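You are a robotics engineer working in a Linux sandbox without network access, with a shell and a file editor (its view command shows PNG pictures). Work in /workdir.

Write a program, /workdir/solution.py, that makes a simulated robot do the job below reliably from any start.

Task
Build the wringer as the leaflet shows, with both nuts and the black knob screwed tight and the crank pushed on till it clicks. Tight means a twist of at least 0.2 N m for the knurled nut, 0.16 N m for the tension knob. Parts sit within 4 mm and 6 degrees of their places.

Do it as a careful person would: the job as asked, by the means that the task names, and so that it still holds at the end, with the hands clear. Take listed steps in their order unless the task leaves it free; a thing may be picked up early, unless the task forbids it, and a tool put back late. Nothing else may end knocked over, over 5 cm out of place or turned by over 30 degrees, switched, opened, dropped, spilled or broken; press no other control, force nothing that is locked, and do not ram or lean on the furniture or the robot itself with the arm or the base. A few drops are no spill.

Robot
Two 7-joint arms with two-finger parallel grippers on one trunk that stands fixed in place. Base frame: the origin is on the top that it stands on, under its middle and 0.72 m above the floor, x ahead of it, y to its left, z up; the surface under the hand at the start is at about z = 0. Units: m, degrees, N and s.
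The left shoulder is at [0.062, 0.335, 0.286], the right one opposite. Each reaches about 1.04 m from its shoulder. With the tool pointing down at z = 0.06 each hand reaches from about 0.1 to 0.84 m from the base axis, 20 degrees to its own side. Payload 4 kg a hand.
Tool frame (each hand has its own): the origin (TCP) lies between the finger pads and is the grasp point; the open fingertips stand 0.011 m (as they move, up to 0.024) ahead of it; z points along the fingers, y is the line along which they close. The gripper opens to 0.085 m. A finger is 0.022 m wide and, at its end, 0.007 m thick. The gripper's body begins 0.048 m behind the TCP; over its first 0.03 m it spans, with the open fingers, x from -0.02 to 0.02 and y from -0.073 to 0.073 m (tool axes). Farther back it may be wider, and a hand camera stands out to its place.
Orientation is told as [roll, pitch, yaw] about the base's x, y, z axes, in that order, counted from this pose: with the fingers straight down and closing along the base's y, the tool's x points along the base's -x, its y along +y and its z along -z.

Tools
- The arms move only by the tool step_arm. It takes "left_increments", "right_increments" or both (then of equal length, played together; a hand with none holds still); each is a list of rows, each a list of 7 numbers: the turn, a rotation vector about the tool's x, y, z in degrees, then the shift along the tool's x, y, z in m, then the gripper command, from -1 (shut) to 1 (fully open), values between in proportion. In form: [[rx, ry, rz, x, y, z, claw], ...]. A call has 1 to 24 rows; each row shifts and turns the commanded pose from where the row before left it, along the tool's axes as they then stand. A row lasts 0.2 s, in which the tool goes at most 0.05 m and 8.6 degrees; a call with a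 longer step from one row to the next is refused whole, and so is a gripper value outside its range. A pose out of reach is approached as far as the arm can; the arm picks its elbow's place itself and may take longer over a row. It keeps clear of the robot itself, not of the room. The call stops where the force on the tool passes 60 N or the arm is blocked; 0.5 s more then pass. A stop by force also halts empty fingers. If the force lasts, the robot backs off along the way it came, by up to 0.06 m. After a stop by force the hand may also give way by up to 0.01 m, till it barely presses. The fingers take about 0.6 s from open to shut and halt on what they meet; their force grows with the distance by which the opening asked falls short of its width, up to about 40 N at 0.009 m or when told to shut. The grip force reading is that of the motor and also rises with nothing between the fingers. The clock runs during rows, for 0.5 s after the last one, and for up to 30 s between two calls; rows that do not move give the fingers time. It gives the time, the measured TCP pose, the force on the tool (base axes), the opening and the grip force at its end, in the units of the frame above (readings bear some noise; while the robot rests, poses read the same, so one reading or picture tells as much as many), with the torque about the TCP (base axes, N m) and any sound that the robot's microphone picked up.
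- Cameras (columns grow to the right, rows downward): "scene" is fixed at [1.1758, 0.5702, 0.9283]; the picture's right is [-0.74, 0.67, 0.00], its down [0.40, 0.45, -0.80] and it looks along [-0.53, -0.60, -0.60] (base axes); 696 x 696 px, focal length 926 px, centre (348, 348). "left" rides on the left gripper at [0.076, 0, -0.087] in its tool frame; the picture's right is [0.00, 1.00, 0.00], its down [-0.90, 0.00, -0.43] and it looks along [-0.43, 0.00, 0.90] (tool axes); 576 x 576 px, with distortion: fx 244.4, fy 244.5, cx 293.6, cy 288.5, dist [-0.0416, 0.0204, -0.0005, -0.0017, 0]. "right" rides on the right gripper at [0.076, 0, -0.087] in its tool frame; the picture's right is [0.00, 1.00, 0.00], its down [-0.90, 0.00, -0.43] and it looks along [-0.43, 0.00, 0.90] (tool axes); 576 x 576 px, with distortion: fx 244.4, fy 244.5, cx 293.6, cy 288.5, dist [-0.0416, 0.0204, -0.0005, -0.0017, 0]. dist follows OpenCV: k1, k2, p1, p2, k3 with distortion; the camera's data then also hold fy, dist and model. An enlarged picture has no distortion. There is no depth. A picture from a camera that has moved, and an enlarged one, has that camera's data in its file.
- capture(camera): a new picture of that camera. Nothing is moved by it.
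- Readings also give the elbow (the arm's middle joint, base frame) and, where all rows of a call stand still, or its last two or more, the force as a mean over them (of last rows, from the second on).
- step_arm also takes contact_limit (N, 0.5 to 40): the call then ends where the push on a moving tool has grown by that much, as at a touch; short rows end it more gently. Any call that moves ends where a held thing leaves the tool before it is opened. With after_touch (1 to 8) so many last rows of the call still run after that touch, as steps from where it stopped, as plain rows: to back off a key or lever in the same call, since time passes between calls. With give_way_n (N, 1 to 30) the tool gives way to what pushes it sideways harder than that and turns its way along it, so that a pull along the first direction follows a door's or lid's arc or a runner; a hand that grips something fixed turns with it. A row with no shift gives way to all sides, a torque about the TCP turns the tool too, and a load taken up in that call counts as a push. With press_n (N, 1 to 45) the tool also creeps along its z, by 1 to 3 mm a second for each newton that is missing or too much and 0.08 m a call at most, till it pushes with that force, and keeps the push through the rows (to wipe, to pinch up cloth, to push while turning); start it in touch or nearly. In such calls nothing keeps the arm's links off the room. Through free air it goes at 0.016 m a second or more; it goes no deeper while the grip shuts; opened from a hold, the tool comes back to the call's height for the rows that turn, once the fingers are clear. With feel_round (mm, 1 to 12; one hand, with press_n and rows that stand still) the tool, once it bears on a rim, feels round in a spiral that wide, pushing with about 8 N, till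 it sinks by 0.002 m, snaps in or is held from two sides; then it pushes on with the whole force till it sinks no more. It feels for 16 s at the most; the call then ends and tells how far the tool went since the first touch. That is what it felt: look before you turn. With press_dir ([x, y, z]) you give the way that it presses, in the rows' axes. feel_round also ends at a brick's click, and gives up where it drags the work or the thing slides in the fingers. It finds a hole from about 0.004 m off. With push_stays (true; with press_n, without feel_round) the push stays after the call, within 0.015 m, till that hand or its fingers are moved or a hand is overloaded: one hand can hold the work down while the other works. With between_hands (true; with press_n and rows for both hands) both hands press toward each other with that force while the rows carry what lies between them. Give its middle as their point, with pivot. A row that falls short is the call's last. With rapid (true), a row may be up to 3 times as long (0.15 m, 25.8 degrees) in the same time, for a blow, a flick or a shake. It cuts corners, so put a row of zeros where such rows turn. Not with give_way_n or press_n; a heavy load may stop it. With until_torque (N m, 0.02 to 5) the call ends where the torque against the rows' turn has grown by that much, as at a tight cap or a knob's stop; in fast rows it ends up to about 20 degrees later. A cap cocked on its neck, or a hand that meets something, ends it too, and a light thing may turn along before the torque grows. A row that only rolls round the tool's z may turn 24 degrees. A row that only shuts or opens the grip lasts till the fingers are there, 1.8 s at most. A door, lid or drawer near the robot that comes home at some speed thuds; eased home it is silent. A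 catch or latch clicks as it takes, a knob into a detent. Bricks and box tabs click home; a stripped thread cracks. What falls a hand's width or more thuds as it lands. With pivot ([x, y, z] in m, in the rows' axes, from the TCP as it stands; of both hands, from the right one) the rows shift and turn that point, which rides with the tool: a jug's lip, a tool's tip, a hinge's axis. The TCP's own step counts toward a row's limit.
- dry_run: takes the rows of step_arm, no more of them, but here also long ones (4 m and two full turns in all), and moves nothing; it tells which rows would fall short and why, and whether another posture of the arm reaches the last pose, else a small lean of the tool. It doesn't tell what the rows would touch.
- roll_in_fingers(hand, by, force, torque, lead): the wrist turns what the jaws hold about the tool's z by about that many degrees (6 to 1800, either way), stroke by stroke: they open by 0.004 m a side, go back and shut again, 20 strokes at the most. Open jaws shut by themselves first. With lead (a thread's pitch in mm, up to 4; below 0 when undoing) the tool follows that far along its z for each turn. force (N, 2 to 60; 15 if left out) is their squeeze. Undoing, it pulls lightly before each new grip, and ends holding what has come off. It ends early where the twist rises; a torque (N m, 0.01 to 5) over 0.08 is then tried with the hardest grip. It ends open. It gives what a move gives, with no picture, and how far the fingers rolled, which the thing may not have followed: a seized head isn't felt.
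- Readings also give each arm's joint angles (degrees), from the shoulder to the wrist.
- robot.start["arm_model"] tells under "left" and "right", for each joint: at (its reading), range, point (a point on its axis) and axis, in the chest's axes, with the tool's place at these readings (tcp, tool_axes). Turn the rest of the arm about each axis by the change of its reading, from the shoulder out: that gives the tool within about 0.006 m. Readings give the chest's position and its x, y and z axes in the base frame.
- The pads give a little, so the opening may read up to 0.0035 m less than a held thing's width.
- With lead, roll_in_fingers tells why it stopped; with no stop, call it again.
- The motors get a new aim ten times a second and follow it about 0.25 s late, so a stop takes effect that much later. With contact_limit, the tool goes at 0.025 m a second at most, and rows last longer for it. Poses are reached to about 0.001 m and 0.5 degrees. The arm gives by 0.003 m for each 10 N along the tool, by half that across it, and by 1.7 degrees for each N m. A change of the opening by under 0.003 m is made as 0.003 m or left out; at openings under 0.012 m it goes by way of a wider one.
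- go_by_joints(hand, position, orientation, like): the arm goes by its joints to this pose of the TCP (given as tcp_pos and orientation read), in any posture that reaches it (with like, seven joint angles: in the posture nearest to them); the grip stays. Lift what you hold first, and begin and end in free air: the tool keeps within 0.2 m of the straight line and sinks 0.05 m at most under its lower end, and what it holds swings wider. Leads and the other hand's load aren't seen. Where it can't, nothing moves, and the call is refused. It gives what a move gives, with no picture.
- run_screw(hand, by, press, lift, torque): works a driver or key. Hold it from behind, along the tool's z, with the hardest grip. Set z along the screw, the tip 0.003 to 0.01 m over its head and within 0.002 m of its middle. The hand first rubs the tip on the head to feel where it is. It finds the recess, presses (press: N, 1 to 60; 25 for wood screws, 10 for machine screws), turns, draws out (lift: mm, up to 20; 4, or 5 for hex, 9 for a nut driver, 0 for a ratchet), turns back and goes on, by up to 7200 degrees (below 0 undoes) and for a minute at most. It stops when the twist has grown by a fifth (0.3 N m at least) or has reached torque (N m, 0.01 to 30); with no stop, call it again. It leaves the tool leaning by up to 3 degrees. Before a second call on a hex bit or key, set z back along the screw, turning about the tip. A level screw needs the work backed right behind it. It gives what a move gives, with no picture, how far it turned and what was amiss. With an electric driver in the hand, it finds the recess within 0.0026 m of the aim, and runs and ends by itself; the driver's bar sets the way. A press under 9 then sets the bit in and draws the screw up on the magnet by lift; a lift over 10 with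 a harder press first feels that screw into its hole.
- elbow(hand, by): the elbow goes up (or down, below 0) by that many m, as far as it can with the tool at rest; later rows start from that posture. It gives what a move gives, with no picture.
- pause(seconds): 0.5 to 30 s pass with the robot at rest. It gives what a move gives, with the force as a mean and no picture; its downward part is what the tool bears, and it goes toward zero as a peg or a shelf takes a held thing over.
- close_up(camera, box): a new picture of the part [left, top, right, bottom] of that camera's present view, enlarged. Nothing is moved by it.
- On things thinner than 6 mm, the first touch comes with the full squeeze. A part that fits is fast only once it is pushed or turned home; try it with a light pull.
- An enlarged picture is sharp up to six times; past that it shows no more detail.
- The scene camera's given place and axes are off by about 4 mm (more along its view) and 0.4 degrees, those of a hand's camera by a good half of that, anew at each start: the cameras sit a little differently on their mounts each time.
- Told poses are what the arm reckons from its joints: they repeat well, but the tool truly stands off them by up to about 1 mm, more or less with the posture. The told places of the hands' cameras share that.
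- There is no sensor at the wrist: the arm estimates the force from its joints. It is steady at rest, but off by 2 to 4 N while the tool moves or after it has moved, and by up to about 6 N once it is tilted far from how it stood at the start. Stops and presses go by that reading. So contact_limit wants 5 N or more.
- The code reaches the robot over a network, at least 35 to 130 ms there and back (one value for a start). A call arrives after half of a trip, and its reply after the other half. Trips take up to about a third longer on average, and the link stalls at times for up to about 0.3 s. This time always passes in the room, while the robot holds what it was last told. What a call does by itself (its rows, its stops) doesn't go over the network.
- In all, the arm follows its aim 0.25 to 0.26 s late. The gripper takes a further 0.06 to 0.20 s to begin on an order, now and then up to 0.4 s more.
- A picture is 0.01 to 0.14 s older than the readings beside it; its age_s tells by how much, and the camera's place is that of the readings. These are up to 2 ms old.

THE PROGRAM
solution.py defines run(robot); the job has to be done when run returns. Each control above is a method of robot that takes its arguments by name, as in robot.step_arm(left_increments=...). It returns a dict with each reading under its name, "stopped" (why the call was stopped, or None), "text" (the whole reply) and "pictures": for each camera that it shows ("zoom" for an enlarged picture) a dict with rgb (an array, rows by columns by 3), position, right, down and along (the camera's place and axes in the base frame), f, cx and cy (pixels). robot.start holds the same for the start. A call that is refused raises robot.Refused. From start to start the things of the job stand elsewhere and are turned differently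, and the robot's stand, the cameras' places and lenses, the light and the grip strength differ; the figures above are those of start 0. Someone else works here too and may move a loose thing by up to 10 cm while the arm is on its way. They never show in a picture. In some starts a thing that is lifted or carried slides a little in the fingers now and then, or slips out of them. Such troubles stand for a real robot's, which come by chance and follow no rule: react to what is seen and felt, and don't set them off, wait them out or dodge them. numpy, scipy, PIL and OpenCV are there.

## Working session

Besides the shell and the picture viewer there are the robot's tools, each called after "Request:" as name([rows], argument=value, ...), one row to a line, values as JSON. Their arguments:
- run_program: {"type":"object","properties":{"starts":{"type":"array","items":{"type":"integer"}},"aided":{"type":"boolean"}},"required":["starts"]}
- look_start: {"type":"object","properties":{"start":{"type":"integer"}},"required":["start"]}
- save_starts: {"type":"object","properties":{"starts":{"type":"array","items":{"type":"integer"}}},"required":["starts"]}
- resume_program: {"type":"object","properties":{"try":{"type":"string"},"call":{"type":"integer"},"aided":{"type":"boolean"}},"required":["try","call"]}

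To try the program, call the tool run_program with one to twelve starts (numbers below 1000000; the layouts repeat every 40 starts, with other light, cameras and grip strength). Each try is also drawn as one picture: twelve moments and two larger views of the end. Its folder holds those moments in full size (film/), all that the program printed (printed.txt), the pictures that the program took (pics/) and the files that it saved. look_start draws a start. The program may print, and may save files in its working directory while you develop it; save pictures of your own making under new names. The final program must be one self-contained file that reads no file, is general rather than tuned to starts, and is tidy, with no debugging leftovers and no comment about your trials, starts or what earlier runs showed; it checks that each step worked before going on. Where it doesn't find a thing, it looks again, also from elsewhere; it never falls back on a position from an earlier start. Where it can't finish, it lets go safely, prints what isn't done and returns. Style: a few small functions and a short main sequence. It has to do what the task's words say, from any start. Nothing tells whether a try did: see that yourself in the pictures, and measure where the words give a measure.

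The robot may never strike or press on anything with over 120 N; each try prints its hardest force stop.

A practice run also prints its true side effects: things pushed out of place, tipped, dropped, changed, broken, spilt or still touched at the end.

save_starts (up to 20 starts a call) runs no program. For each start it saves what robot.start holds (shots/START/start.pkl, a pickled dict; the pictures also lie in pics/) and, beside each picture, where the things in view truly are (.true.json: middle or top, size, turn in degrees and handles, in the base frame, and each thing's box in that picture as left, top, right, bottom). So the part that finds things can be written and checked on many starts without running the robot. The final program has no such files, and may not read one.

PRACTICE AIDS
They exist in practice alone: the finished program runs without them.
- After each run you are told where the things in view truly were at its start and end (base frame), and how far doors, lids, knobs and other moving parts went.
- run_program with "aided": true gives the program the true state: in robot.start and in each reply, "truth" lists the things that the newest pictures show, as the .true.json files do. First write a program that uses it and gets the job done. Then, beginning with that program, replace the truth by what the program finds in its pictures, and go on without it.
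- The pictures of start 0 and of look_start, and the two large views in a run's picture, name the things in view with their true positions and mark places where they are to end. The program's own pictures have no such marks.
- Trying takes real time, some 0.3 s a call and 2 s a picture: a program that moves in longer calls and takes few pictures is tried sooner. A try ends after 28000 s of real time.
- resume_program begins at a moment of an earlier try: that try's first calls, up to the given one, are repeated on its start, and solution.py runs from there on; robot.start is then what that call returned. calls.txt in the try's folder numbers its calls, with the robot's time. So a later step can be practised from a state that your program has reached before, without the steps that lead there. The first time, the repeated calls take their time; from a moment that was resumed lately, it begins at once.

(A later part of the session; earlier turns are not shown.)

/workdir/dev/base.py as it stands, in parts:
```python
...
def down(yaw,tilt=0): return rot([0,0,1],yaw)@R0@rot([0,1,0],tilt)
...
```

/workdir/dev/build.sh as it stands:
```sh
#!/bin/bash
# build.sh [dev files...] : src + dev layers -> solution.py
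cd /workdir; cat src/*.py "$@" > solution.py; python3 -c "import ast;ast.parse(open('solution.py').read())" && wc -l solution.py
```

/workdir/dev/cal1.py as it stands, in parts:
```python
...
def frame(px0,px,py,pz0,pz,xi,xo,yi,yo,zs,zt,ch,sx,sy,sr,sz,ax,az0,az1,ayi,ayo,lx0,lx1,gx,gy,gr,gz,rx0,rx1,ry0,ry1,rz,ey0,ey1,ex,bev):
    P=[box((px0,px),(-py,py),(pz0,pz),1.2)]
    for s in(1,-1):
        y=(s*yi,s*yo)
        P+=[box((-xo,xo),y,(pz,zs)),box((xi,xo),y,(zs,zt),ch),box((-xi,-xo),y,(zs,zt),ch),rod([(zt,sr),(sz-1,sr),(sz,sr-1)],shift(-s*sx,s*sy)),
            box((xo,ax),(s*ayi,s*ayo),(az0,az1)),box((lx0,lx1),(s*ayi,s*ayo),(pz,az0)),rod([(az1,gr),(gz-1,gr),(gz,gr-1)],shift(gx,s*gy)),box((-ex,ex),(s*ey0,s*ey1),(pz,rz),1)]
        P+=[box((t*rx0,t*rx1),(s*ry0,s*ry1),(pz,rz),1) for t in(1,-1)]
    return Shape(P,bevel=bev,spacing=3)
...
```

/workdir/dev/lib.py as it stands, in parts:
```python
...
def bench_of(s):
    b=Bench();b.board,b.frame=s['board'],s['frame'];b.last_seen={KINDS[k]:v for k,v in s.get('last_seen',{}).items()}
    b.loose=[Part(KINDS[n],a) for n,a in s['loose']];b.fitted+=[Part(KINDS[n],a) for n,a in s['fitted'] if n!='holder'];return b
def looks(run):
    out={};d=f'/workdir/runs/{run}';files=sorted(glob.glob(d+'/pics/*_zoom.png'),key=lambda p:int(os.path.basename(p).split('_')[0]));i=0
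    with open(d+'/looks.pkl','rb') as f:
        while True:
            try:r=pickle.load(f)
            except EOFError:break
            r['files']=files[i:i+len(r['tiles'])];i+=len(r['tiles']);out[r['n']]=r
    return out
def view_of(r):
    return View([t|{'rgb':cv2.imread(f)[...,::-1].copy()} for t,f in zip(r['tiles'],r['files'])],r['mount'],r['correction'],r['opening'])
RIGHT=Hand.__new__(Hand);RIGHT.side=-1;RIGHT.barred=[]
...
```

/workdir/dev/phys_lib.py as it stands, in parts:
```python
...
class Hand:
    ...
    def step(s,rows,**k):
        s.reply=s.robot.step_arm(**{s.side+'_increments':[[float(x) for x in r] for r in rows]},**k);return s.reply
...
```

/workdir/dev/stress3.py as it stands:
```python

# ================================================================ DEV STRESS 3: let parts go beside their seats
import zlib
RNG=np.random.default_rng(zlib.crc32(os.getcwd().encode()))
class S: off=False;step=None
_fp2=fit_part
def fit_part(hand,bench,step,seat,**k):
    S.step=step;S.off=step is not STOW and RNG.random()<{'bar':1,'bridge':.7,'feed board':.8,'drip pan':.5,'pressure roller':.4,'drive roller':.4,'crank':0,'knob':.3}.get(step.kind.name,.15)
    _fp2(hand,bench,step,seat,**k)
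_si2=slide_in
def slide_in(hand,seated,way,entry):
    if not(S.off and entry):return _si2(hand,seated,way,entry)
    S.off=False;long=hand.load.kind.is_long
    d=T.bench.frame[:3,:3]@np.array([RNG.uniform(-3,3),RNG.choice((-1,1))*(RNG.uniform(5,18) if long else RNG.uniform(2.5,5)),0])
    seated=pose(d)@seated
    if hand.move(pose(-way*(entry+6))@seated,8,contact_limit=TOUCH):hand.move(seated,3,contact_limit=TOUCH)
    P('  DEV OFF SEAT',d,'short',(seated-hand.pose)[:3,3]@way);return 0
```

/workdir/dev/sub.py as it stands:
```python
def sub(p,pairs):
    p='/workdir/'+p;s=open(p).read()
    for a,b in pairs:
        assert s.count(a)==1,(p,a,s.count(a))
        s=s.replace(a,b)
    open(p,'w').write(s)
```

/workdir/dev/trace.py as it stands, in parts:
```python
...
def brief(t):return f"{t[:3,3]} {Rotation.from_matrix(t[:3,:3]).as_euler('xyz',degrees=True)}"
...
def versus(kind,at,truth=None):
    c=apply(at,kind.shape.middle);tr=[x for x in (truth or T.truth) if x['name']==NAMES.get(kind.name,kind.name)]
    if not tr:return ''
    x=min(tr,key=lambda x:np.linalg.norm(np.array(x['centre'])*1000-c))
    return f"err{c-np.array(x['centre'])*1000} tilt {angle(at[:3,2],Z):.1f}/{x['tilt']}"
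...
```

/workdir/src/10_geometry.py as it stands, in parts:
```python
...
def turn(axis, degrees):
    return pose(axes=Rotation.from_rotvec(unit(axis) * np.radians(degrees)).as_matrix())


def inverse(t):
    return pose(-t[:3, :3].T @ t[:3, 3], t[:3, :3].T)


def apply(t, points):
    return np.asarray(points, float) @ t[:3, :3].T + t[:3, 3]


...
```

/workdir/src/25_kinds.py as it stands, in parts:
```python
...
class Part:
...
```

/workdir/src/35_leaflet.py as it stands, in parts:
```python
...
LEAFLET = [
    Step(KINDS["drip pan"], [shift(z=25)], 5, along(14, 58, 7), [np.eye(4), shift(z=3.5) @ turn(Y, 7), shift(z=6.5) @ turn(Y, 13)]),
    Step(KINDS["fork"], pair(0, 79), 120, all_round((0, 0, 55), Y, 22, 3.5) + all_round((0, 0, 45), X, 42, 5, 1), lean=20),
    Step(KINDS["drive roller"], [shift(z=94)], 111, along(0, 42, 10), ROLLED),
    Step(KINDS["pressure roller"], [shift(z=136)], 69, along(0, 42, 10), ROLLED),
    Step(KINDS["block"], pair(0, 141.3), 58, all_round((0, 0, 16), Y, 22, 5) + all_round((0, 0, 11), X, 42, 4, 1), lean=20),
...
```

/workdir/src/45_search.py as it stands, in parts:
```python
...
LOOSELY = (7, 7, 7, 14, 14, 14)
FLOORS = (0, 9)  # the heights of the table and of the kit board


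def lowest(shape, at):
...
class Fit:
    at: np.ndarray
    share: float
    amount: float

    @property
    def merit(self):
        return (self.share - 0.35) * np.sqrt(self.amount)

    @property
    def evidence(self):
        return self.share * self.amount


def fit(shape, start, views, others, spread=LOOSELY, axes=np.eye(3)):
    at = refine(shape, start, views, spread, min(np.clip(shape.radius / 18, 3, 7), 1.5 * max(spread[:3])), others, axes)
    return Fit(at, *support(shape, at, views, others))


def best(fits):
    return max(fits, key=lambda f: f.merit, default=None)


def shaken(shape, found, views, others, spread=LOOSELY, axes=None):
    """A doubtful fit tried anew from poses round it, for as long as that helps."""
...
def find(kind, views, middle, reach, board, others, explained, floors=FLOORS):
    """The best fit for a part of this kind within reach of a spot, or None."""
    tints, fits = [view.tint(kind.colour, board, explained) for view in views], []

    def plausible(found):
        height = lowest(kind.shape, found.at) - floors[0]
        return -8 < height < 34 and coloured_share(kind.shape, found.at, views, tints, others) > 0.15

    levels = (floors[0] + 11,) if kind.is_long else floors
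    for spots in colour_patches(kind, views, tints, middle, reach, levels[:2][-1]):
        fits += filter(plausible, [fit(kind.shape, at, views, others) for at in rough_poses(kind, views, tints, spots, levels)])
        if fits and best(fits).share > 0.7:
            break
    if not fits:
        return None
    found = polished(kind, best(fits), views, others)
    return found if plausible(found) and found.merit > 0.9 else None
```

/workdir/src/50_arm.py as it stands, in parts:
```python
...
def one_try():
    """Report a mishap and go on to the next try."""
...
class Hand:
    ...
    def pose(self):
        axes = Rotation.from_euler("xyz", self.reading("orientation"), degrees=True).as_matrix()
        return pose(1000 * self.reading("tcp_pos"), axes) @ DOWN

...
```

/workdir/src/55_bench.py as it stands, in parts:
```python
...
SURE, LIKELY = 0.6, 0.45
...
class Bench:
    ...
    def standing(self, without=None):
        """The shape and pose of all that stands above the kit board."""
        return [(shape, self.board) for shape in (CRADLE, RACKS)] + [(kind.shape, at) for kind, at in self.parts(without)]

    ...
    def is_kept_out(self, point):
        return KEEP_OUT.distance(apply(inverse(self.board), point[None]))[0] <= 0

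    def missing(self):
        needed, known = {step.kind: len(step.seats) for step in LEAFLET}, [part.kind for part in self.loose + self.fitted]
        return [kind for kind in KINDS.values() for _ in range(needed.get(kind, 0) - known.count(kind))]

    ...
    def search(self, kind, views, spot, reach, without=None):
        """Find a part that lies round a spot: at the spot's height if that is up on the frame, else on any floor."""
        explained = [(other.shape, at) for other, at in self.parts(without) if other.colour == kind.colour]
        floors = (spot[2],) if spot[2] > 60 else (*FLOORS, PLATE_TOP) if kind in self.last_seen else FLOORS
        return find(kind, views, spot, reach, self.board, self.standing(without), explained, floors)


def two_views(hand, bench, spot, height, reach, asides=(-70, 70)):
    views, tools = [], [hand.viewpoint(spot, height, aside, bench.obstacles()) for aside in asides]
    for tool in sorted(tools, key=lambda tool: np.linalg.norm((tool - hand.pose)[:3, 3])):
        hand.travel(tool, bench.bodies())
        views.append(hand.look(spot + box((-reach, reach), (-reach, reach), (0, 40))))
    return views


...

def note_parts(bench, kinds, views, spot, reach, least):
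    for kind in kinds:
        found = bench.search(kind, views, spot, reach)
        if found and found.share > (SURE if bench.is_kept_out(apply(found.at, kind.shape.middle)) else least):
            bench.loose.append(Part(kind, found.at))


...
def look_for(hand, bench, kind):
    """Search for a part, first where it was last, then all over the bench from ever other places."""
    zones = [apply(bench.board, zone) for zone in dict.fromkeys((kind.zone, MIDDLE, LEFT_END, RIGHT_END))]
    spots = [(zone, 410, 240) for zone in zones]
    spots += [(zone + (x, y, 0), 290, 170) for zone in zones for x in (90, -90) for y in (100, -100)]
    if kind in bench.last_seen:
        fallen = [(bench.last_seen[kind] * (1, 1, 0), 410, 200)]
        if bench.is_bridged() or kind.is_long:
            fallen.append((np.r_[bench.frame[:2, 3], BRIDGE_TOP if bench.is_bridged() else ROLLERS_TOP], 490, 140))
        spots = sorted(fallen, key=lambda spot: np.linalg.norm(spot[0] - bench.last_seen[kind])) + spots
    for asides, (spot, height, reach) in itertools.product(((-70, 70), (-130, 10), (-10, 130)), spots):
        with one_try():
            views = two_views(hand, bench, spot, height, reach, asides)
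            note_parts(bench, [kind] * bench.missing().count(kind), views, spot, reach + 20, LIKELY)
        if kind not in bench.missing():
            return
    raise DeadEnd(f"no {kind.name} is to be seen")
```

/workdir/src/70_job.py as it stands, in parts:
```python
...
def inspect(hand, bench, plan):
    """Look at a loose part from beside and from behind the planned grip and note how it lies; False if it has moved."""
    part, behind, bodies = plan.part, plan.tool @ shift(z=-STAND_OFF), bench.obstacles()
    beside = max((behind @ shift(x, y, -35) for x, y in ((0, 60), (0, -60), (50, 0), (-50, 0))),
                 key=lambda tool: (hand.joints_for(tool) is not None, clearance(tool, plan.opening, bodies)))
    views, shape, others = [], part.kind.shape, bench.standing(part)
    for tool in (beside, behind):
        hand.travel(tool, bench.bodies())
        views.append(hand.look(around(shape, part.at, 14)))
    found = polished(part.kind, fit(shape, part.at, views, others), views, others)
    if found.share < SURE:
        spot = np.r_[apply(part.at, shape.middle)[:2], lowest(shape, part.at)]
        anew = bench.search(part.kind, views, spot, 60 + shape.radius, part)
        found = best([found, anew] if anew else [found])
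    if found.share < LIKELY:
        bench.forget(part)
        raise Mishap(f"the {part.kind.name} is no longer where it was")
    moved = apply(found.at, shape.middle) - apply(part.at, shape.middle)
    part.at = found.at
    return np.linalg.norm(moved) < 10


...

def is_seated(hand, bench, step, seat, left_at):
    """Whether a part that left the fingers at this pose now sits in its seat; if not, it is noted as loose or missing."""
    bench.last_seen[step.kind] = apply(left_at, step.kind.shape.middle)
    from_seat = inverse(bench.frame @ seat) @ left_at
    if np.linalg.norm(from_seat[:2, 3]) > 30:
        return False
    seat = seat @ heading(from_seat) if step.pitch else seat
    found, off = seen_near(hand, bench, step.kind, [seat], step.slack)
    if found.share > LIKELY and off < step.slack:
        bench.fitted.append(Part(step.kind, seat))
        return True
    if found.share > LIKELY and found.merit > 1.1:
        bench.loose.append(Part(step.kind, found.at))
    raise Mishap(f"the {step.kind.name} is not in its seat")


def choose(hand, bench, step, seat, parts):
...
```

```bash
cd /workdir && cat > /tmp/e.py <<'EOF'
exec(open('/workdir/dev/sub.py').read())
sub('src/45_search.py',[
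('''    @property
    def evidence(self):
        return self.share * self.amount
''','''    @property
    def evidence(self):
        return self.share * self.amount

    @property
    def weight(self):
        """How much more edge bears the fit out than chance would."""
        return (self.share - CHANCE) * self.amount
'''),
('return (self.share - 0.35) * np.sqrt(self.amount)','return (self.share - CHANCE) * np.sqrt(self.amount)'),
('''FLOORS = (0, 9)  # the heights of the table and of the kit board
''','''FLOORS = (0, 9)  # the heights of the table and of the kit board
CHANCE = 0.35  # the share of a shape's edges that clutter seems to bear out
'''),
('if fits and best(fits).share > 0.7:','if fits and best(fits).share > 0.7 and best(fits).weight > 9:'),
])
sub('src/55_bench.py',[
('''def note_parts(bench, kinds, views, spot, reach, least):
    for kind in kinds:
        found = bench.search(kind, views, spot, reach)
        if found and found.share > (SURE if bench.is_kept_out(apply(found.at, kind.shape.middle)) else least):
            bench.loose.append(Part(kind, found.at))
''','''def note_parts(bench, kinds, views, spot, reach, least_share, least_weight=0):
    for kind in kinds:
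        found = bench.search(kind, views, spot, reach)
        if found and found.weight > least_weight:
            if found.share > (SURE + 0.05 if bench.is_kept_out(apply(found.at, kind.shape.middle)) else least_share):
                bench.loose.append(Part(kind, found.at))
'''),
('''    """Search for a part, first where it was last, then all over the bench from ever other places."""''',
 '''    """Search for a part, first where it was last, then all over the bench; later rounds look from elsewhere and ask less."""'''),
('''    for asides, (spot, height, reach) in itertools.product(((-70, 70), (-130, 10), (-10, 130)), spots):
        with one_try():
            views = two_views(hand, bench, spot, height, reach, asides)
            note_parts(bench, [kind] * bench.missing().count(kind), views, spot, reach + 20, LIKELY)
''','''    for (aside, weight), (spot, height, reach) in itertools.product(((0, 9), (-60, 6), (60, 3)), spots):
        with one_try():
            views = two_views(hand, bench, spot, height, reach, (aside - 70, aside + 70))
            note_parts(bench, [kind] * bench.missing().count(kind), views, spot, reach + 20, LIKELY, weight)
'''),
])
sub('src/70_job.py',[
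('''def is_seated(hand, bench, step, seat, left_at):''','''def seen_stuck(hand, bench, step, seat):
    """The best fit of a part that has stuck on its way in: level, or a long one with either end down."""
    shape, others = step.kind.shape, bench.standing()
    starts = [bench.frame @ pose(-step.way * rise) @ seat @ turn(X, slope * rise) for rise in range(9, int(step.entry) + 18, 9)
              for slope in ((0, 0.43, -0.43) if step.kind.is_long and rise < 60 else (0,))]
    spot = apply(starts[len(starts) // 2], shape.middle)
    views = two_views(hand, bench, spot, 470, shape.radius + 50, (-90, 90))
    fits = sorted((fit(shape, start, views, others) for start in starts), key=lambda found: -found.merit)
    return best(shaken(shape, found, views, others) for found in fits[:3])


def is_seated(hand, bench, step, seat, left_at):'''),
('''    if found.share > LIKELY and found.merit > 1.1:
''','''    if found.share < SURE:
        found = best([found, seen_stuck(hand, bench, step, seat)])
    if found.share > LIKELY and found.weight > 9:
'''),
])
EOF
python3 /tmp/e.py && cat > dev/t_stuck.py <<'EOF'
exec(open('/workdir/dev/lib.py').read())
TODO=[(s,seat) for s in LEAFLET for seat in s.seats]
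def one(a):
    global two_views
    run,n=a;L=looks('036_start'+run);r=L[n+1];b=bench_of(r['state']);step,seat=TODO[len(b.fitted)-1]
    views=[view_of(L[n]),view_of(r)];two_views=lambda *a:views;t=time.process_time()
    f=seen_stuck(None,b,step,seat);s=f'{run} {step.kind.name} {f.share:.2f}/{f.amount:.0f} w{f.weight:.0f} {brief(inverse(b.frame@seat)@f.at)} {versus(step.kind,f.at,r["truth"])} {time.process_time()-t:.0f}s'
    if f.share>LIKELY and f.weight>9:
        p=Part(step.kind,f.at);b.loose.append(p)
        try:q=choose(RIGHT,b,step,seat,[p]);s+=f' plan {q.cost:.1f} {q.seats}'
        except Mishap as m:s+=' '+str(m)
    return s
import multiprocessing as mp
for s in mp.Pool(2).map(one,[('58027',27),('59002',34),('59002',48),('59002',108),('59002',141),('60014',28),('61021',24),('61021',62),('62033',26),('63038',46),('63038',91)],1):print(s)
EOF
OMP_NUM_THREADS=1 python3 dev/t_stuck.py; cat src/30_gripper.py | sed -n 1,70p
```

```text
58027 drive roller 0.78/67 w29 [ 0.7  7.6 27.7] [15.1 40.4 10.1] err[-0.1 -0.7  0.6] tilt 42.7/79 11s plan 1.0 True
59002 drive roller 0.83/67 w32 [ 0.6 12.5 27.9] [14.2 34.6  8.3] err[ 0.7 -0.2 -0. ] tilt 37.0/78 19s plan 1.2 True
59002 block 0.88/54 w28 [-0.7  3.5 56.1] [-14.4   2.1  -9.1] err[-0.2  0.3 -0.1] tilt 14.6/15 7s plan 1.0 True
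59002 buffer 0.42/43 w3 [ 2.7 -4.6 10.6] [-11.1  -7.    1.5] err[-28.1  63.6 164.5] tilt 13.1/0 5s
59002 bridge 0.33/59 w-1 [18.1  6.5 11.7] [6.6 0.1 0. ] err[171.5  82.4 210.7] tilt 6.6/0 11s
60014 drive roller 0.76/65 w27 [ -1.3 -11.3  28.7] [-11.7   7.6  -1.3] err[-1.  -0.2 -0.2] tilt 13.9/101 17s plan 1.1 True
61021 drive roller 0.70/66 w23 [ -0.4 -11.1  28.5] [-11.7  -1.9   0.3] err[-0.3 -1.9  1.3] tilt 11.8/101 15s plan 1.1 True
61021 block 0.81/65 w30 [ 1.3  0.5 53.7] [ -5.8 -12.    2.9] err[ 0.4 -1.6  0.9] tilt 13.3/13 4s plan 0.7 True
62033 drive roller 0.77/67 w28 [-1.6  7.7 27.6] [11.7  7.   1.3] err[-0.5 -0.5  0.4] tilt 13.6/79 10s plan 1.1 True
63038 buffer 0.53/40 w7 [ 0.3 -2.5 33.7] [-17.9   6.2 -21.5] err[-0.9 -3.3 11.1] tilt 18.9/18 6s
63038 feed board 0.87/54 w28 [ 1.1  8.7 14.8] [ 0.5 -0.3 -0.2] err[ 0.9  0.8 -0.3] tilt 0.6/0 6s there is no way to grip the feed board

# ---------------------------------------------------------------- the robot's own build

DOWN = pose(axes=np.diag([-1.0, 1.0, -1.0]))
SHOULDER = np.array([60, 330, 285.8])
UPPER_ARM, FOREARM, WRIST_TO_TCP = 420.8, 314.4, 309.5
FULLY_OPEN = 85


def fingertip(opening):
    """How far the fingertips stand ahead of the TCP."""
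    return np.sqrt(57.5 ** 2 - (opening / 2 - 5.7) ** 2) - 33


class PadEdges:
    """The edges of the finger pads that the hand's own camera always sees."""

    middle = np.zeros(3)

    def __init__(self, opening):
        lines = np.array([((11, 1.5, -36), (11, 1.5, -6)), ((11, 6.6, -36), (11, 6.6, -6)), ((11, 2.3, -37.4), (11, 6, -37.4)),
                          ((10.3, 1, -2.4), (10.3, 6, -2.4)), ((-11, 0, -34), (-11, 0, -7)), ((-5, 0, 0), (5, 0, 0))])
        lines = np.vstack([(lines + (0, opening / 2, fingertip(opening))) * (1, s, 1) for s in SIDES])
        self.points = np.vstack([np.linspace(a, b, 12) for a, b in lines])
        self.tangents = np.repeat(unit(lines[:, 1] - lines[:, 0]), 12, axis=0)

    def edges_from(self, *_):
        return self.points, self.tangents, np.ones(len(self.points), bool)


@lru_cache(None)
def fingers(opening):
    """Pads, links and palm in the tool's frame."""
    y, tip, knee = opening / 2, fingertip(opening), -60.5 - 0.325 * opening
    links = ((8, [(y + 7, tip - 2), (y + 15, tip - 10), (y + 17, tip - 38), (y + 3, tip - 38)]),
             (13.5, [(y + 16, tip - 30), (y + 32, tip - 47), (68, knee), (62, knee - 7), (28, -90), (y + 3, tip - 38)]),
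             (19.5, [(y + 2, tip - 42), (y + 12, tip - 42), (20, -82), (6, -74)]))
    pad = ((11, tip - 37.5), (11, tip - 3), (8, tip))
    pads = [np.array([(t * x, s * a, z) for t in SIDES for x, z in pad for a in (y, y + 7)]) for s in SIDES]
    pieces = [np.array([(t * x, s * a, b) for t in SIDES for a, b in outline]) for x, outline in links for s in SIDES]
    return Shape(pads + pieces + [box((-20, 20), (-25, 25), (-97, -50))], spacing=4)


WRIST = Shape([rod([(-78, 30), (-97, 38), (-142, 38)], sides=12), rod([(-142, 47), (-340, 47)], sides=12),
               box((-57, -30), (-22, 22), (-117, -78)), box((35, 100), (-14, 14), (-118, -76)),
               box((35, 82), (-47, 47), (-162, -138))], spacing=10)


def wrapped(degrees):
    return (degrees + 180) % 360 - 180


def wrist_from_shoulder(tool, side):
    return tool[:3, 3] - WRIST_TO_TCP * tool[:3, 2] - SHOULDER * (1, side, 1)


def posture(tool, side):
    """Joint angles for a pose with the elbow up and the wrist bent down, or None where the arm has no reach to spare."""
    wrist = wrist_from_shoulder(tool, side)
    span = np.linalg.norm(wrist)
    from_trunk = np.hypot(wrist[0] + 20, max(wrist[2], 0)) if side * wrist[1] < -150 else np.inf
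    if not 252 < span < 722 or from_trunk < 170:
        return None
    bend = np.degrees(np.arccos((span ** 2 - UPPER_ARM ** 2 - FOREARM ** 2) / (2 * UPPER_ARM * FOREARM)))
    lean = angle(wrist, Z) - np.degrees(np.arccos((span ** 2 + UPPER_ARM ** 2 - FOREARM ** 2) / (2 * UPPER_ARM * span)))
    bearing = np.degrees(np.arctan2(wrist[1], wrist[0]))
    rest = (turn(Z, bearing) @ turn(Y, lean + bend))[:3, :3].T @ tool[:3, :3] * (-1, -1, 1)
    swivel = np.degrees(np.arctan2(rest[1, 2], rest[0, 2]))
    rest = turn(Z, -swivel)[:3, :3] @ rest
    nod, roll = np.degrees(np.arctan2((rest[0, 2], rest[1, 0]), (rest[2, 2], rest[1, 1])))
```

```bash
cd /workdir && sed -i "s/'bar':1,'bridge':.7,'feed board':.8,'drip pan':.5,'pressure roller':.4,'drive roller':.4,'crank':0,'knob':.3/'bar':.6,'bridge':0,'feed board':0,'drip pan':.3,'pressure roller':.6,'drive roller':.5,'crank':0,'knob':.4,'block':.35,'nut':.3/" dev/stress3.py && dev/build.sh dev/trace.py dev/stress3.py dev/full_main.py && awk 'length>132{print FILENAME": "FNR": "length}' src/*.py
```

```text
1832 solution.py
```

Request:
run_program(starts=[64027,65002,66014,67021,68033,69038], aided=true)

```text
start 64027: the program ran to its end; ended at 2595 s after 1783 calls; force stops 0; side effects: none; picture: runs/037_start64027/film.png
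truly, at the start (base frame, m): drip pan middle [0.3, 0.076, 0.021], turned -17.0 degrees; drive roller middle [0.491, -0.321, 0.03], turned 180.0 degrees; pressure roller middle [0.564, -0.33, 0.03], turned 180.0 degrees; bearing fork middle [0.309, -0.132, 0.039], turned -15.0 degrees; pressure block middle [0.535, -0.121, 0.032], turned -118.0 degrees; rubber buffer middle [0.349, -0.103, 0.017], turned -87.0 degrees; bearing fork middle [0.368, -0.157, 0.039], turned -94.0 degrees; pressure block middle [0.48, -0.065, 0.032], turned 90.0 degrees; rubber buffer middle [0.434, -0.105, 0.017], turned 168.0 degrees; pressure bar middle [0.435, -0.545, 0.021], turned 180.0 degrees; bridge plate middle [0.41, -0.762, 0.021], turned 21.0 degrees; feed board middle [0.435, -0.623, 0.021], turned 180.0 degrees; knurled nut middle [0.538, 0.099, 0.017], turned -8.0 degrees; knurled nut middle [0.607, -0.106, 0.009], turned 92.0 degrees; tension knob middle [0.531, -0.002, 0.027], turned 80.0 degrees; crank middle [0.311, -0.044, 0.049], turned -180.0 degrees
truly, at the end (base frame, m): drip pan middle [0.352, -0.33, 0.037], turned -90.0 degrees; drive roller middle [0.355, -0.322, 0.09], turned 7.0 degrees; pressure roller middle [0.346, -0.331, 0.131], turned 3.0 degrees; bearing fork middle [0.351, -0.205, 0.109], turned 90.0 degrees; pressure block middle [0.409, 0.05, 0.032], turned -30.0 degrees; rubber buffer middle [0.349, -0.103, 0.017], turned -87.0 degrees; bearing fork middle [0.353, -0.501, 0.03], turned -90.0 degrees; pressure block middle [0.351, -0.456, 0.152], turned 90.0 degrees; rubber buffer middle [0.434, -0.105, 0.017], turned 168.0 degrees; pressure bar middle [0.436, -0.545, 0.021], turned -180.0 degrees; bridge plate middle [0.41, -0.766, 0.018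], turned 20.0 degrees; feed board middle [0.436, -0.623, 0.021], turned -180.0 degrees; knurled nut middle [0.538, 0.099, 0.017], turned -8.0 degrees; knurled nut middle [0.608, -0.106, 0.009], turned 92.0 degrees; tension knob middle [0.517, -0.121, 0.027], turned -7.0 degrees; crank middle [0.311, -0.044, 0.049], turned -180.0 degrees
Trying again: the fork is not in its seat.
Trying again: the drive roller is not in its seat.
Trying again: the drive roller is not in its seat.
Trying again: the drive roller is not in its seat.
Trying again: the drive roller is not in its seat.
Trying again: the drive roller is not in its seat.
Trying again: the drive roller is not in its seat.
Trying again: the drive roller is not in its seat.
Trying again: the drive roller is not in its seat.
Trying again: the drive roller is not in its seat.
Trying again: the pressure roller is not in its seat.
Trying again: the pressure roller is not in its seat.
Trying again: the pressure roller is not in its seat.
Trying again: the pressure roller is not in its seat.
Trying again: the pressure roller is not in its seat.
Trying again: the pressure roller is not in its seat.
Trying again: the pressure roller is not in its seat.
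Trying again: the block is not in its seat.
Trying again: the block would not go in.
Trying again: the block would not go in.
Trying again: the block would not go in.
Trying again: the block would not go in.
Trying again: the block would not go in.
Trying again: the block would not go in.
Trying again: the block would not go in.
Trying again: the block would not go in.
Trying again: the block would not go in.
Trying again: the block would not go in.
Trying again: the block would not go in.
Stopped: the block could not be fitted. Not done: block, block, buffer, buffer, bar, bridge, nut, nut, knob, feed board, crank.

start 65002: the program ran to its end; ended at 1954 s after 844 calls; force stops 0; side effects: none; picture: runs/037_start65002/film.png
truly, at the start (base frame, m): drip pan middle [0.435, 0.005, 0.021], turned 180.0 degrees; drive roller middle [0.541, -0.371, 0.03], turned 180.0 degrees; pressure roller middle [0.614, -0.38, 0.03], turned 180.0 degrees; bearing fork middle [0.395, -0.194, 0.039], turned -131.0 degrees; pressure block middle [0.468, -0.168, 0.032], turned 160.0 degrees; rubber buffer middle [0.476, -0.109, 0.017], turned 21.0 degrees; bearing fork middle [0.415, -0.103, 0.039], turned 37.0 degrees; pressure block middle [0.634, -0.147, 0.032], turned 117.0 degrees; rubber buffer middle [0.656, -0.096, 0.012], turned -133.0 degrees; pressure bar middle [0.485, -0.595, 0.021], turned 180.0 degrees; bridge plate middle [0.485, -0.765, 0.024], turned 180.0 degrees; feed board middle [0.485, -0.673, 0.021], turned 180.0 degrees; knurled nut middle [0.34, -0.17, 0.017], turned -60.0 degrees; knurled nut middle [0.575, 0.007, 0.017], turned 90.0 degrees; tension knob middle [0.59, -0.066, 0.027], turned -30.0 degrees; crank middle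 [0.361, -0.094, 0.049], turned -180.0 degrees
truly, at the end (base frame, m): drip pan middle [0.401, -0.379, 0.037], turned 90.0 degrees; drive roller middle [0.4, -0.373, 0.094], turned 180.0 degrees; pressure roller middle [0.399, -0.382, 0.135], turned 0.0 degrees; bearing fork middle [0.4, -0.255, 0.109], turned -90.0 degrees; pressure block middle [0.4, -0.506, 0.164], turned 90.0 degrees; rubber buffer middle [0.4, -0.506, 0.171], turned -4.0 degrees; bearing fork middle [0.399, -0.506, 0.109], turned 90.0 degrees; pressure block middle [0.4, -0.255, 0.164], turned -90.0 degrees; rubber buffer middle [0.401, -0.255, 0.171], turned 63.0 degrees; pressure bar middle [0.402, -0.38, 0.183], turned 90.0 degrees; bridge plate middle [0.401, -0.38, 0.206], turned 90.0 degrees; feed board middle [0.461, -0.381, 0.105], turned 90.0 degrees; knurled nut middle [0.377, -0.255, 0.22], turned 175.0 degrees; knurled nut middle [0.423, -0.505, 0.22], turned 15.0 degrees; tension knob middle [0.401, -0.38, 0.212], turned 46.0 degrees; crank middle [0.401, -0.2, 0.065], turned -178.0 degrees
Trying again: the fork slipped out.
Trying again: the fork is not in its seat.
Trying again: the drive roller is not in its seat.
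Trying again: the pressure roller is not in its seat.
Trying again: the block is not in its seat.
Trying again: the bar is not in its seat.
Trying again: the nut is not in its seat.
Trying again: the knob is not in its seat.

start 66014: the program ran to its end; ended at 5024 s after 3978 calls; force stops 0; side effects: none; picture: runs/037_start66014/film.png
truly, at the start (base frame, m): drip pan middle [0.386, 0.065, 0.019], turned -5.0 degrees; drive roller middle [0.541, -0.371, 0.03], turned 180.0 degrees; pressure roller middle [0.614, -0.38, 0.03], turned 180.0 degrees; bearing fork middle [0.441, -0.184, 0.039], turned -134.0 degrees; pressure block middle [0.394, -0.172, 0.032], turned -177.0 degrees; rubber buffer middle [0.63, -0.205, 0.017], turned -27.0 degrees; bearing fork middle [0.462, -0.097, 0.039], turned -128.0 degrees; pressure block middle [0.543, -0.109, 0.032], turned 35.0 degrees; rubber buffer middle [0.61, -0.12, 0.017], turned 90.0 degrees; pressure bar middle [0.485, -0.595, 0.021], turned 180.0 degrees; bridge plate middle [0.542, -0.827, 0.017], turned -31.0 degrees; feed board middle [0.485, -0.673, 0.021], turned 180.0 degrees; knurled nut middle [0.327, -0.199, 0.017], turned -70.0 degrees; knurled nut middle [0.633, -0.058, 0.017], turned 47.0 degrees; tension knob middle [0.576, 0.037, 0.027], turned 78.0 degrees; crank middle [0.361, -0.094, 0.049], turned -180.0 degrees
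truly, at the end (base frame, m): drip pan middle [0.4, -0.38, 0.037], turned -90.0 degrees; drive roller middle [0.4, -0.371, 0.094], turned -180.0 degrees; pressure roller middle [0.399, -0.38, 0.136], turned 0.0 degrees; bearing fork middle [0.4, -0.505, 0.109], turned -90.0 degrees; pressure block middle [0.4, -0.255, 0.164], turned 90.0 degrees; rubber buffer middle [0.399, -0.277, 0.163], turned 50.0 degrees; bearing fork middle [0.4, -0.255, 0.109], turned -90.0 degrees; pressure block middle [0.4, -0.505, 0.164], turned -90.0 degrees; rubber buffer middle [0.401, -0.505, 0.172], turned 67.0 degrees; pressure bar middle [0.485, -0.595, 0.021], turned 180.0 degrees; bridge plate middle [0.543, -0.827, 0.017], turned -31.0 degrees; feed board middle [0.485, -0.673, 0.021], turned 180.0 degrees; knurled nut middle [0.327, -0.199, 0.017], turned -70.0 degrees; knurled nut middle [0.633, -0.058, 0.017], turned 47.0 degrees; tension knob middle [0.553, -0.055, 0.036], turned 165.0 degrees; crank middle [0.361, -0.094, 0.049], turned -180.0 degrees
Trying again: the buffer is not in its seat.
solution.py:1768: UserWarning: Gimbal lock detected. Setting third angle to zero since it is not possible to uniquely determine all angles.
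  traced('find',lambda r,k,*a:showfit(k,r))
Trying again: there is no way to grip the buffer.
Trying again: there is no way to grip the buffer.
Trying again: there is no way to grip the buffer.
Trying again: there is no way to grip the buffer.
Trying again: there is no way to grip the buffer.
Trying again: there is no way to grip the buffer.
Trying again: there is no way to grip the buffer.
Trying again: there is no way to grip the buffer.
Trying again: there is no way to grip the buffer.
Trying again: there is no way to grip the buffer.
Trying again: there is no way to grip the buffer.
Stopped: the buffer could not be fitted. Not done: buffer, bar, bridge, nut, nut, knob, feed board, crank.

start 67021: the program ran to its end; ended at 1535 s after 596 calls; force stops 0; side effects: none; picture: runs/037_start67021/film.png
truly, at the start (base frame, m): drip pan middle [0.42, 0.047, 0.021], turned -36.0 degrees; drive roller middle [0.541, -0.371, 0.03], turned 180.0 degrees; pressure roller middle [0.614, -0.38, 0.03], turned 180.0 degrees; bearing fork middle [0.38, -0.184, 0.039], turned 22.0 degrees; pressure block middle [0.53, -0.17, 0.032], turned 90.0 degrees; rubber buffer middle [0.47, -0.187, 0.017], turned -53.0 degrees; bearing fork middle [0.409, -0.124, 0.039], turned -149.0 degrees; pressure block middle [0.53, -0.115, 0.032], turned 90.0 degrees; rubber buffer middle [0.602, -0.21, 0.017], turned -91.0 degrees; pressure bar middle [0.485, -0.595, 0.021], turned -180.0 degrees; bridge plate middle [0.53, -0.824, 0.021], turned 40.0 degrees; feed board middle [0.485, -0.673, 0.021], turned -180.0 degrees; knurled nut middle [0.551, 0.036, 0.017], turned 43.0 degrees; knurled nut middle [0.655, -0.013, 0.011], turned 0.0 degrees; tension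 knob middle [0.553, -0.055, 0.036], turned 90.0 degrees; crank middle [0.361, -0.094, 0.049], turned -180.0 degrees
truly, at the end (base frame, m): drip pan middle [0.4, -0.38, 0.037], turned -90.0 degrees; drive roller middle [0.401, -0.373, 0.094], turned 180.0 degrees; pressure roller middle [0.4, -0.382, 0.135], turned 180.0 degrees; bearing fork middle [0.4, -0.256, 0.109], turned -90.0 degrees; pressure block middle [0.4, -0.506, 0.164], turned 90.0 degrees; rubber buffer middle [0.401, -0.506, 0.171], turned -72.0 degrees; bearing fork middle [0.4, -0.506, 0.109], turned 90.0 degrees; pressure block middle [0.401, -0.255, 0.164], turned 90.0 degrees; rubber buffer middle [0.401, -0.255, 0.171], turned -105.0 degrees; pressure bar middle [0.401, -0.38, 0.183], turned 90.0 degrees; bridge plate middle [0.399, -0.381, 0.206], turned -90.0 degrees; feed board middle [0.462, -0.381, 0.105], turned 90.0 degrees; knurled nut middle [0.423, -0.505, 0.22], turned -49.0 degrees; knurled nut middle [0.377, -0.255, 0.22], turned -81.0 degrees; tension knob middle [0.399, -0.381, 0.212], turned 76.0 degrees; crank middle [0.402, -0.2, 0.065], turned -1.0 degrees
Trying again: the drive roller is not in its seat.
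Trying again: the pressure roller is not in its seat.

start 68033: the program ran to its end; ended at 1949 s after 782 calls; force stops 0; side effects: none; picture: runs/037_start68033/film.png
truly, at the start (base frame, m): drip pan middle [0.309, 0.08, 0.021], turned 3.0 degrees; drive roller middle [0.491, -0.321, 0.03], turned 180.0 degrees; pressure roller middle [0.564, -0.33, 0.03], turned 180.0 degrees; bearing fork middle [0.308, -0.129, 0.039], turned 146.0 degrees; pressure block middle [0.48, -0.12, 0.032], turned 90.0 degrees; rubber buffer middle [0.605, -0.138, 0.012], turned -133.0 degrees; bearing fork middle [0.412, -0.12, 0.039], turned -57.0 degrees; pressure block middle [0.46, -0.06, 0.032], turned 86.0 degrees; rubber buffer middle [0.525, -0.082, 0.017], turned -51.0 degrees; pressure bar middle [0.435, -0.545, 0.021], turned -180.0 degrees; bridge plate middle [0.407, -0.736, 0.024], turned -178.0 degrees; feed board middle [0.435, -0.623, 0.021], turned -180.0 degrees; knurled nut middle [0.494, 0.061, 0.017], turned -26.0 degrees; knurled nut middle [0.396, 0.004, 0.017], turned 113.0 degrees; tension knob middle [0.503, -0.005, 0.036], turned 90.0 degrees; crank middle [0.311, -0.044, 0.049], turned -180.0 degrees
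truly, at the end (base frame, m): drip pan middle [0.351, -0.331, 0.037], turned -90.0 degrees; drive roller middle [0.35, -0.323, 0.094], turned 0.0 degrees; pressure roller middle [0.349, -0.332, 0.135], turned 0.0 degrees; bearing fork middle [0.35, -0.205, 0.109], turned 90.0 degrees; pressure block middle [0.35, -0.456, 0.164], turned 90.0 degrees; rubber buffer middle [0.351, -0.456, 0.171], turned -143.0 degrees; bearing fork middle [0.35, -0.456, 0.109], turned -90.0 degrees; pressure block middle [0.35, -0.206, 0.164], turned -90.0 degrees; rubber buffer middle [0.351, -0.206, 0.171], turned -36.0 degrees; pressure bar middle [0.351, -0.331, 0.183], turned 90.0 degrees; bridge plate middle [0.35, -0.331, 0.206], turned 90.0 degrees; feed board middle [0.412, -0.331, 0.105], turned 90.0 degrees; knurled nut middle [0.327, -0.205, 0.22], turned 139.0 degrees; knurled nut middle [0.373, -0.455, 0.22], turned 38.0 degrees; tension knob middle [0.35, -0.331, 0.212], turned 122.0 degrees; crank middle [0.351, -0.15, 0.065], turned 0.0 degrees
Trying again: the drive roller is not in its seat.
Trying again: the block is not in its seat.
Trying again: the buffer is not in its seat.
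Trying again: the nut is not in its seat.
Trying again: the nut slipped out.
Trying again: the right arm was stopped on its way.
Trying again: the knob is not in its seat.

start 69038: the program ran to its end; ended at 1626 s after 631 calls; force stops 0; side effects: none; picture: runs/037_start69038/film.png
truly, at the start (base frame, m): drip pan middle [0.435, 0.005, 0.021], turned -180.0 degrees; drive roller middle [0.541, -0.371, 0.03], turned 180.0 degrees; pressure roller middle [0.614, -0.38, 0.03], turned 180.0 degrees; bearing fork middle [0.395, -0.176, 0.039], turned -59.0 degrees; pressure block middle [0.607, -0.126, 0.032], turned -165.0 degrees; rubber buffer middle [0.598, -0.205, 0.017], turned 164.0 degrees; bearing fork middle [0.439, -0.124, 0.039], turned 64.0 degrees; pressure block middle [0.5, -0.107, 0.032], turned -39.0 degrees; rubber buffer middle [0.654, -0.166, 0.012], turned 59.0 degrees; pressure bar middle [0.485, -0.595, 0.021], turned 180.0 degrees; bridge plate middle [0.471, -0.81, 0.02], turned 154.0 degrees; feed board middle [0.485, -0.673, 0.021], turned 180.0 degrees; knurled nut middle [0.657, 0.013, 0.009], turned 70.0 degrees; knurled nut middle [0.596, 0.038, 0.017], turned -91.0 degrees; tension knob middle [0.553, -0.055, 0.036], turned 90.0 degrees; crank middle [0.361, -0.094, 0.049], turned -180.0 degrees
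truly, at the end (base frame, m): drip pan middle [0.399, -0.38, 0.037], turned 90.0 degrees; drive roller middle [0.4, -0.373, 0.094], turned 0.0 degrees; pressure roller middle [0.401, -0.382, 0.135], turned 180.0 degrees; bearing fork middle [0.4, -0.256, 0.109], turned -90.0 degrees; pressure block middle [0.399, -0.255, 0.164], turned 90.0 degrees; rubber buffer middle [0.399, -0.506, 0.171], turned 152.0 degrees; bearing fork middle [0.4, -0.506, 0.109], turned 90.0 degrees; pressure block middle [0.399, -0.506, 0.164], turned -90.0 degrees; rubber buffer middle [0.399, -0.255, 0.171], turned 52.0 degrees; pressure bar middle [0.399, -0.379, 0.183], turned 90.0 degrees; bridge plate middle [0.4, -0.379, 0.206], turned 90.0 degrees; feed board middle [0.462, -0.38, 0.105], turned 90.0 degrees; knurled nut middle [0.377, -0.255, 0.22], turned 36.0 degrees; knurled nut middle [0.423, -0.505, 0.22], turned -157.0 degrees; tension knob middle [0.4, -0.379, 0.212], turned 78.0 degrees; crank middle [0.401, -0.2, 0.065], turned -1.0 degrees
Trying again: the pressure roller is not in its seat.
Trying again: the buffer is not in its seat.
Trying again: the bar slipped out.
Trying again: the nut is not in its seat.
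```

```bash
cd /workdir && sed -n '/== STEP 1 /,/== STEP 3 /p' runs/037_start64027/log.txt | grep -v '^   \[' | cut -c1-200 | grep -v 'track_frame\|deliver (\|take (' | head -60; echo; grep -B8 -A3 'MISHAP.*stopped on' runs/037_start68033/log.txt | cut -c1-330 | head -30; grep -n 'STOP' runs/037_start68033/log.txt | grep -v 'contact_limit\|roll_' | cut -c1-330
```

```text
== STEP 1 fork call 77 wall 217 cpu 50
  choose (0.7s) fork cost 0.6 seats True w 22 open 39 lean 5/5 part [ 308.1 -131.9    8.5] [ 0. -0. 75.] goal [   0. -125.   79.] [0. 0. 0.]
   look #15 inspect f=1442 calls 79..
   look #16 inspect f=1250 calls 81..
    shaken 0.83->0.83/64
  inspect (1.1s) [ 308.7 -131.5   10.8] [ 0.  -0.  75.1] err[-0.3  0.5  1.8] tilt 0.0/0
  choose (0.3s) fork cost 0.6 seats True w 22 open 39 lean 5/5 part [ 308.7 -131.5   10.8] [ 0.  -0.  75.1] goal [   0. -125.   79.] [0. 0. 0.]
   look #17 sight f=656 calls 89..
    shaken 0.89->0.89/27
  sight (0.2s) held change (tool axes) [-0.5  0.1  1.7] [-0.6 -0.1 -0.3] seated [ 347.9 -455.4  157.1] [-179.5   -5.5    0.2] err[-0.3  0.   0.2] tilt 0.9/1
  DEV OFF SEAT [-0.4 -4.1 -0. ] short 119.83967520275036
  slide_in (0.0s) SHORT 0.0 off [  0.1  -4.1 119.8]
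   look #18 seen_near f=1456 calls 95..
   look #19 seen_near f=847 calls 97..
   look #20 seen_near f=826 calls 99..
    shaken 0.19->0.29/43
  seen_near (2.2s) fork 0.29/43 OFF 9.2 vs seat [ 4.1 -5.3 -5.9] [ 2.7 -4.5 -1.1] err[-26.7  26.7  72.4] tilt 5.2/90
   look #21 is_seated f=647 calls 101..
   look #22 is_seated f=659 calls 103..
  is_seated MISHAP: the fork is not in its seat
   look #23 look_for f=749 calls 105..
   look #24 look_for f=794 calls 110..
  find (4.1s) fork 0.54/44 [ 408.4 -490.    30.3] [ 138.2  -85.9 -144.5] err[ 0.6  1.3 -1.3] tilt 93.1/90
   look #25 look_for f=570 calls 115..
   look #26 look_for f=671 calls 120..
  find (5.8s) fork none
   look #27 look_for f=613 calls 125..
   look #28 look_for f=616 calls 130..
  find (3.4s) fork 0.52/38 [ 409.1 -488.2   50.3] [-60.1  84.6 114.5] err[ 1.3  2.5 21.7] tilt 87.3/90
   look #29 look_for f=561 calls 135..
   look #30 look_for f=671 calls 140..
  find (4.5s) fork 0.50/68 [ 406.5 -494.7   21.6] [ 89.3  -1.8 -95.9] err[-1.4 -3.6 -8.1] tilt 89.3/90
  look_for (20.1s) 
  choose (0.9s) fork cost 12.9 seats False w 42 open 59 lean 15/15 part [ 367.3 -156.9    8.3] [ 0.   0.  -3.3] goal [ 60.2 379.7   9.5] [   0.     0.  -150.2]
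   look #31 inspect f=1277 calls 145..
   look #32 inspect f=1166 calls 147..
    shaken 0.90->0.90/65
  inspect (0.8s) [ 367.7 -157.9    8. ] [ -0.   -0.  176.3] err[-0.3 -0.9 -1. ] tilt 0.0/0
  choose (0.8s) fork cost 12.9 seats False w 42 open 59 lean 15/15 part [ 367.7 -157.9    8. ] [ -0.   -0.  176.3] goal [ 60.2 379.7   9.5] [   0.     0.  -150.2]
   look #33 sight f=884 calls 154..
    shaken 0.89->0.89/28
  sight (0.5s) held change (tool axes) [ 0.4 -0.1 -1. ] [ 0.  -0.1 -0.1] seated [406.6  53.4  69.8] [179.9  15.2 119.8] err[ 0.1 -0.   0.3] tilt 0.1/0
  slide_in (0.0s) SHORT -0.3 off [ 0.5  0.8 -0.3]
  choose (0.6s) fork cost 0.4 seats True w 22 open 39 lean 5/5 part [408.8  51.    8.7] [   0.1   -0.1 -150.4] goal [   0. -125.   79.] [0. 0. 0.]
   look #34 inspect f=1451 calls 164..
   look #35 inspect f=1250 calls 166..
    shaken 0.93->0.93/63
  inspect (0.8s) [408.1  51.4   9.3] [ 0.  -0.  29.5] err[-0.9  0.4  0.3] tilt 0.0/0
  choose (0.2s) fork cost 0.4 seats True w 22 open 39 lean 5/5 part [408.1  51.4   9.3] [ 0.  -0.  29.5] goal [   0. -125.   79.] [0. 0. 0.]
   look #36 sight f=653 calls 174..
    shaken 0.90->0.90/27
  sight (0.2s) held change (tool axes) [ 0.2 -0.1  0.4] [-0.3 -0.1 -0.4] seated [ 347.3 -455.3  155.5] [-179.8   -4.9    0.1] err[ 0.5  0.6 -0. ] tilt 0.1/0
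  slide_in (0.0s) SHORT -0.5 off [ 0.4  0.3 -0.5]
   look #37 seen_near f=1385 calls 181..
  seen_near (0.1s) fork 0.86/19 OFF 0.5 vs seat [-0.1  0.5  0.1] [0.  0.1 0.1] err[-1.   0.4  0.1] tilt 0.1/0
  is_seated (0.1s) 
  stow_knob (2.6s) 
== STEP 2 fork call 181 wall 445 cpu 92
  choose (13.2s) fork cost 39.8 seats False w 60.0 open 77.0 lean 13/15 part [ 406.5 -494.7   21.6] [ 89.3  -1.8 -95.9] goal [ 35.6 395.3  20. ] [90.  -0.  59.7]
   look #38 inspect f=1088 calls 183..

   [590] 1188.7 step_ r [1] p[ 365.3 -277.9  289.9] o[-0.2, -44.8, 121.4] F[-1.6, 0.6, -0.5] w44.5 j[  4  25  32  98 -34 102 -23]   
   [591] 1191.6 step_ r {'right_increments': 6, 'contact_limit': 8} p[ 343.  -241.4  248.3] o[-0.2, -44.9, 120.9] F[-0.9, 0.1, 0.8] w44.5 j[  8  25  30 108 -36  92 -22]   
   [592] 1193.0 step_ r {'right_increments': 4, 'contact_limit': 8} p[ 339.1 -234.5  240.1] o[0.1, -45.4, 120.8] F[-0.5, -1.8, 0.3] w44.5 j[  8  26  30 109 -37  91 -22]   
   [593] 1194.6 step_ r [1] p[ 339.2 -234.7  240.1] o[0.0, -45.4, 120.8] F[-0.5, -1.8, 0.4] w26.0 j[  8  26  30 109 -37  91 -22]   
   [594] 1196.3 step_ r [3] p[ 339.5 -234.9  265.1] o[0.5, -45.2, 120.5] F[-0.8, -1.1, -0.4] w0.0 j[  9  23  30 107 -36  94 -25] STOP stopped in row 3 (right hand): the held thing left the tool; the commanded pose is now the  
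  take MISHAP: the nut slipped out
   look #111 seen_near f=744 calls 595..
   [596] 1197.1 step_ r [16] p[ 339.2 -235.4  275.6] o[0.4, -45.1, 120.4] F[0.1, -1.0, 0.2] w0.0 j[  9  22  30 106 -35  95 -26] STOP stopped in row 1 (right hand): the held thing left the tool; the commanded pose is now the  
  seen_near MISHAP: the right arm was stopped on its way
  is_seated MISHAP: the right arm was stopped on its way
   [597] 1201.9 step_ r [21] p[ 285.7 -284.7  400.2] o[14.2, 4.7, -178.1] F[1.7, -2.3, -1.7] w85.2 j[ 34 -11   2 101  15  93 -30]   
   look #112 look_for f=733 calls 598..
   [602] 1204.8 step_ r [9] p[ 284.4 -378.3  399.1] o[-14.4, 5.1, 178.3] F[0.0, 0.7, -1.0] w85.2 j[ 32 -20  42 102  -2  89   8]   
487:   [404] 687.4 step_ r {'right_increments': 4, 'press_n': 12, 'feel_round': 3} p[ 349.3 -455.8  192.3] o[-0.1, 11.2, 179.7] F[-1.3, -1.3, 1.4] w20.8 j[-21   4   9 128 -10  39  36] STOP stopped in row 4 (right hand): it sank and bears again, or is held from two sides; the com  the right tool went since the first touch: [-0.00
574:   [457] 821.8 step_ r {'right_increments': 4, 'press_n': 12, 'feel_round': 3} p[ 351.  -206.5  190.3] o[-1.0, 0.7, 179.8] F[1.0, -0.7, 0.0] w20.8 j[ 37   9  17 121  -4  49 -18] STOP stopped in row 4 (right hand): it sank and bears again, or is held from two sides; the com  the right tool went since the first touch: [-0.0008
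667:   [535] 922.4 step_ r {'right_increments': 4, 'press_n': 12, 'feel_round': 3} p[ 374.8 -455.6  247.5] o[-0.2, -2.6, 165.4] F[0.6, -1.6, 0.9] w26.0 j[-11  10  13 108  -2  66  10] STOP stopped in row 4 (right hand): it sank and bears again, or is held from two sides; the com  the right tool went since the first touch: [-0.003
748:   [594] 1196.3 step_ r [3] p[ 339.5 -234.9  265.1] o[0.5, -45.2, 120.5] F[-0.8, -1.1, -0.4] w0.0 j[  9  23  30 107 -36  94 -25] STOP stopped in row 3 (right hand): the held thing left the tool; the commanded pose is now the  
751:   [596] 1197.1 step_ r [16] p[ 339.2 -235.4  275.6] o[0.4, -45.1, 120.4] F[0.1, -1.0, 0.2] w0.0 j[  9  22  30 106 -35  95 -26] STOP stopped in row 1 (right hand): the held thing left the tool; the commanded pose is now the  
```

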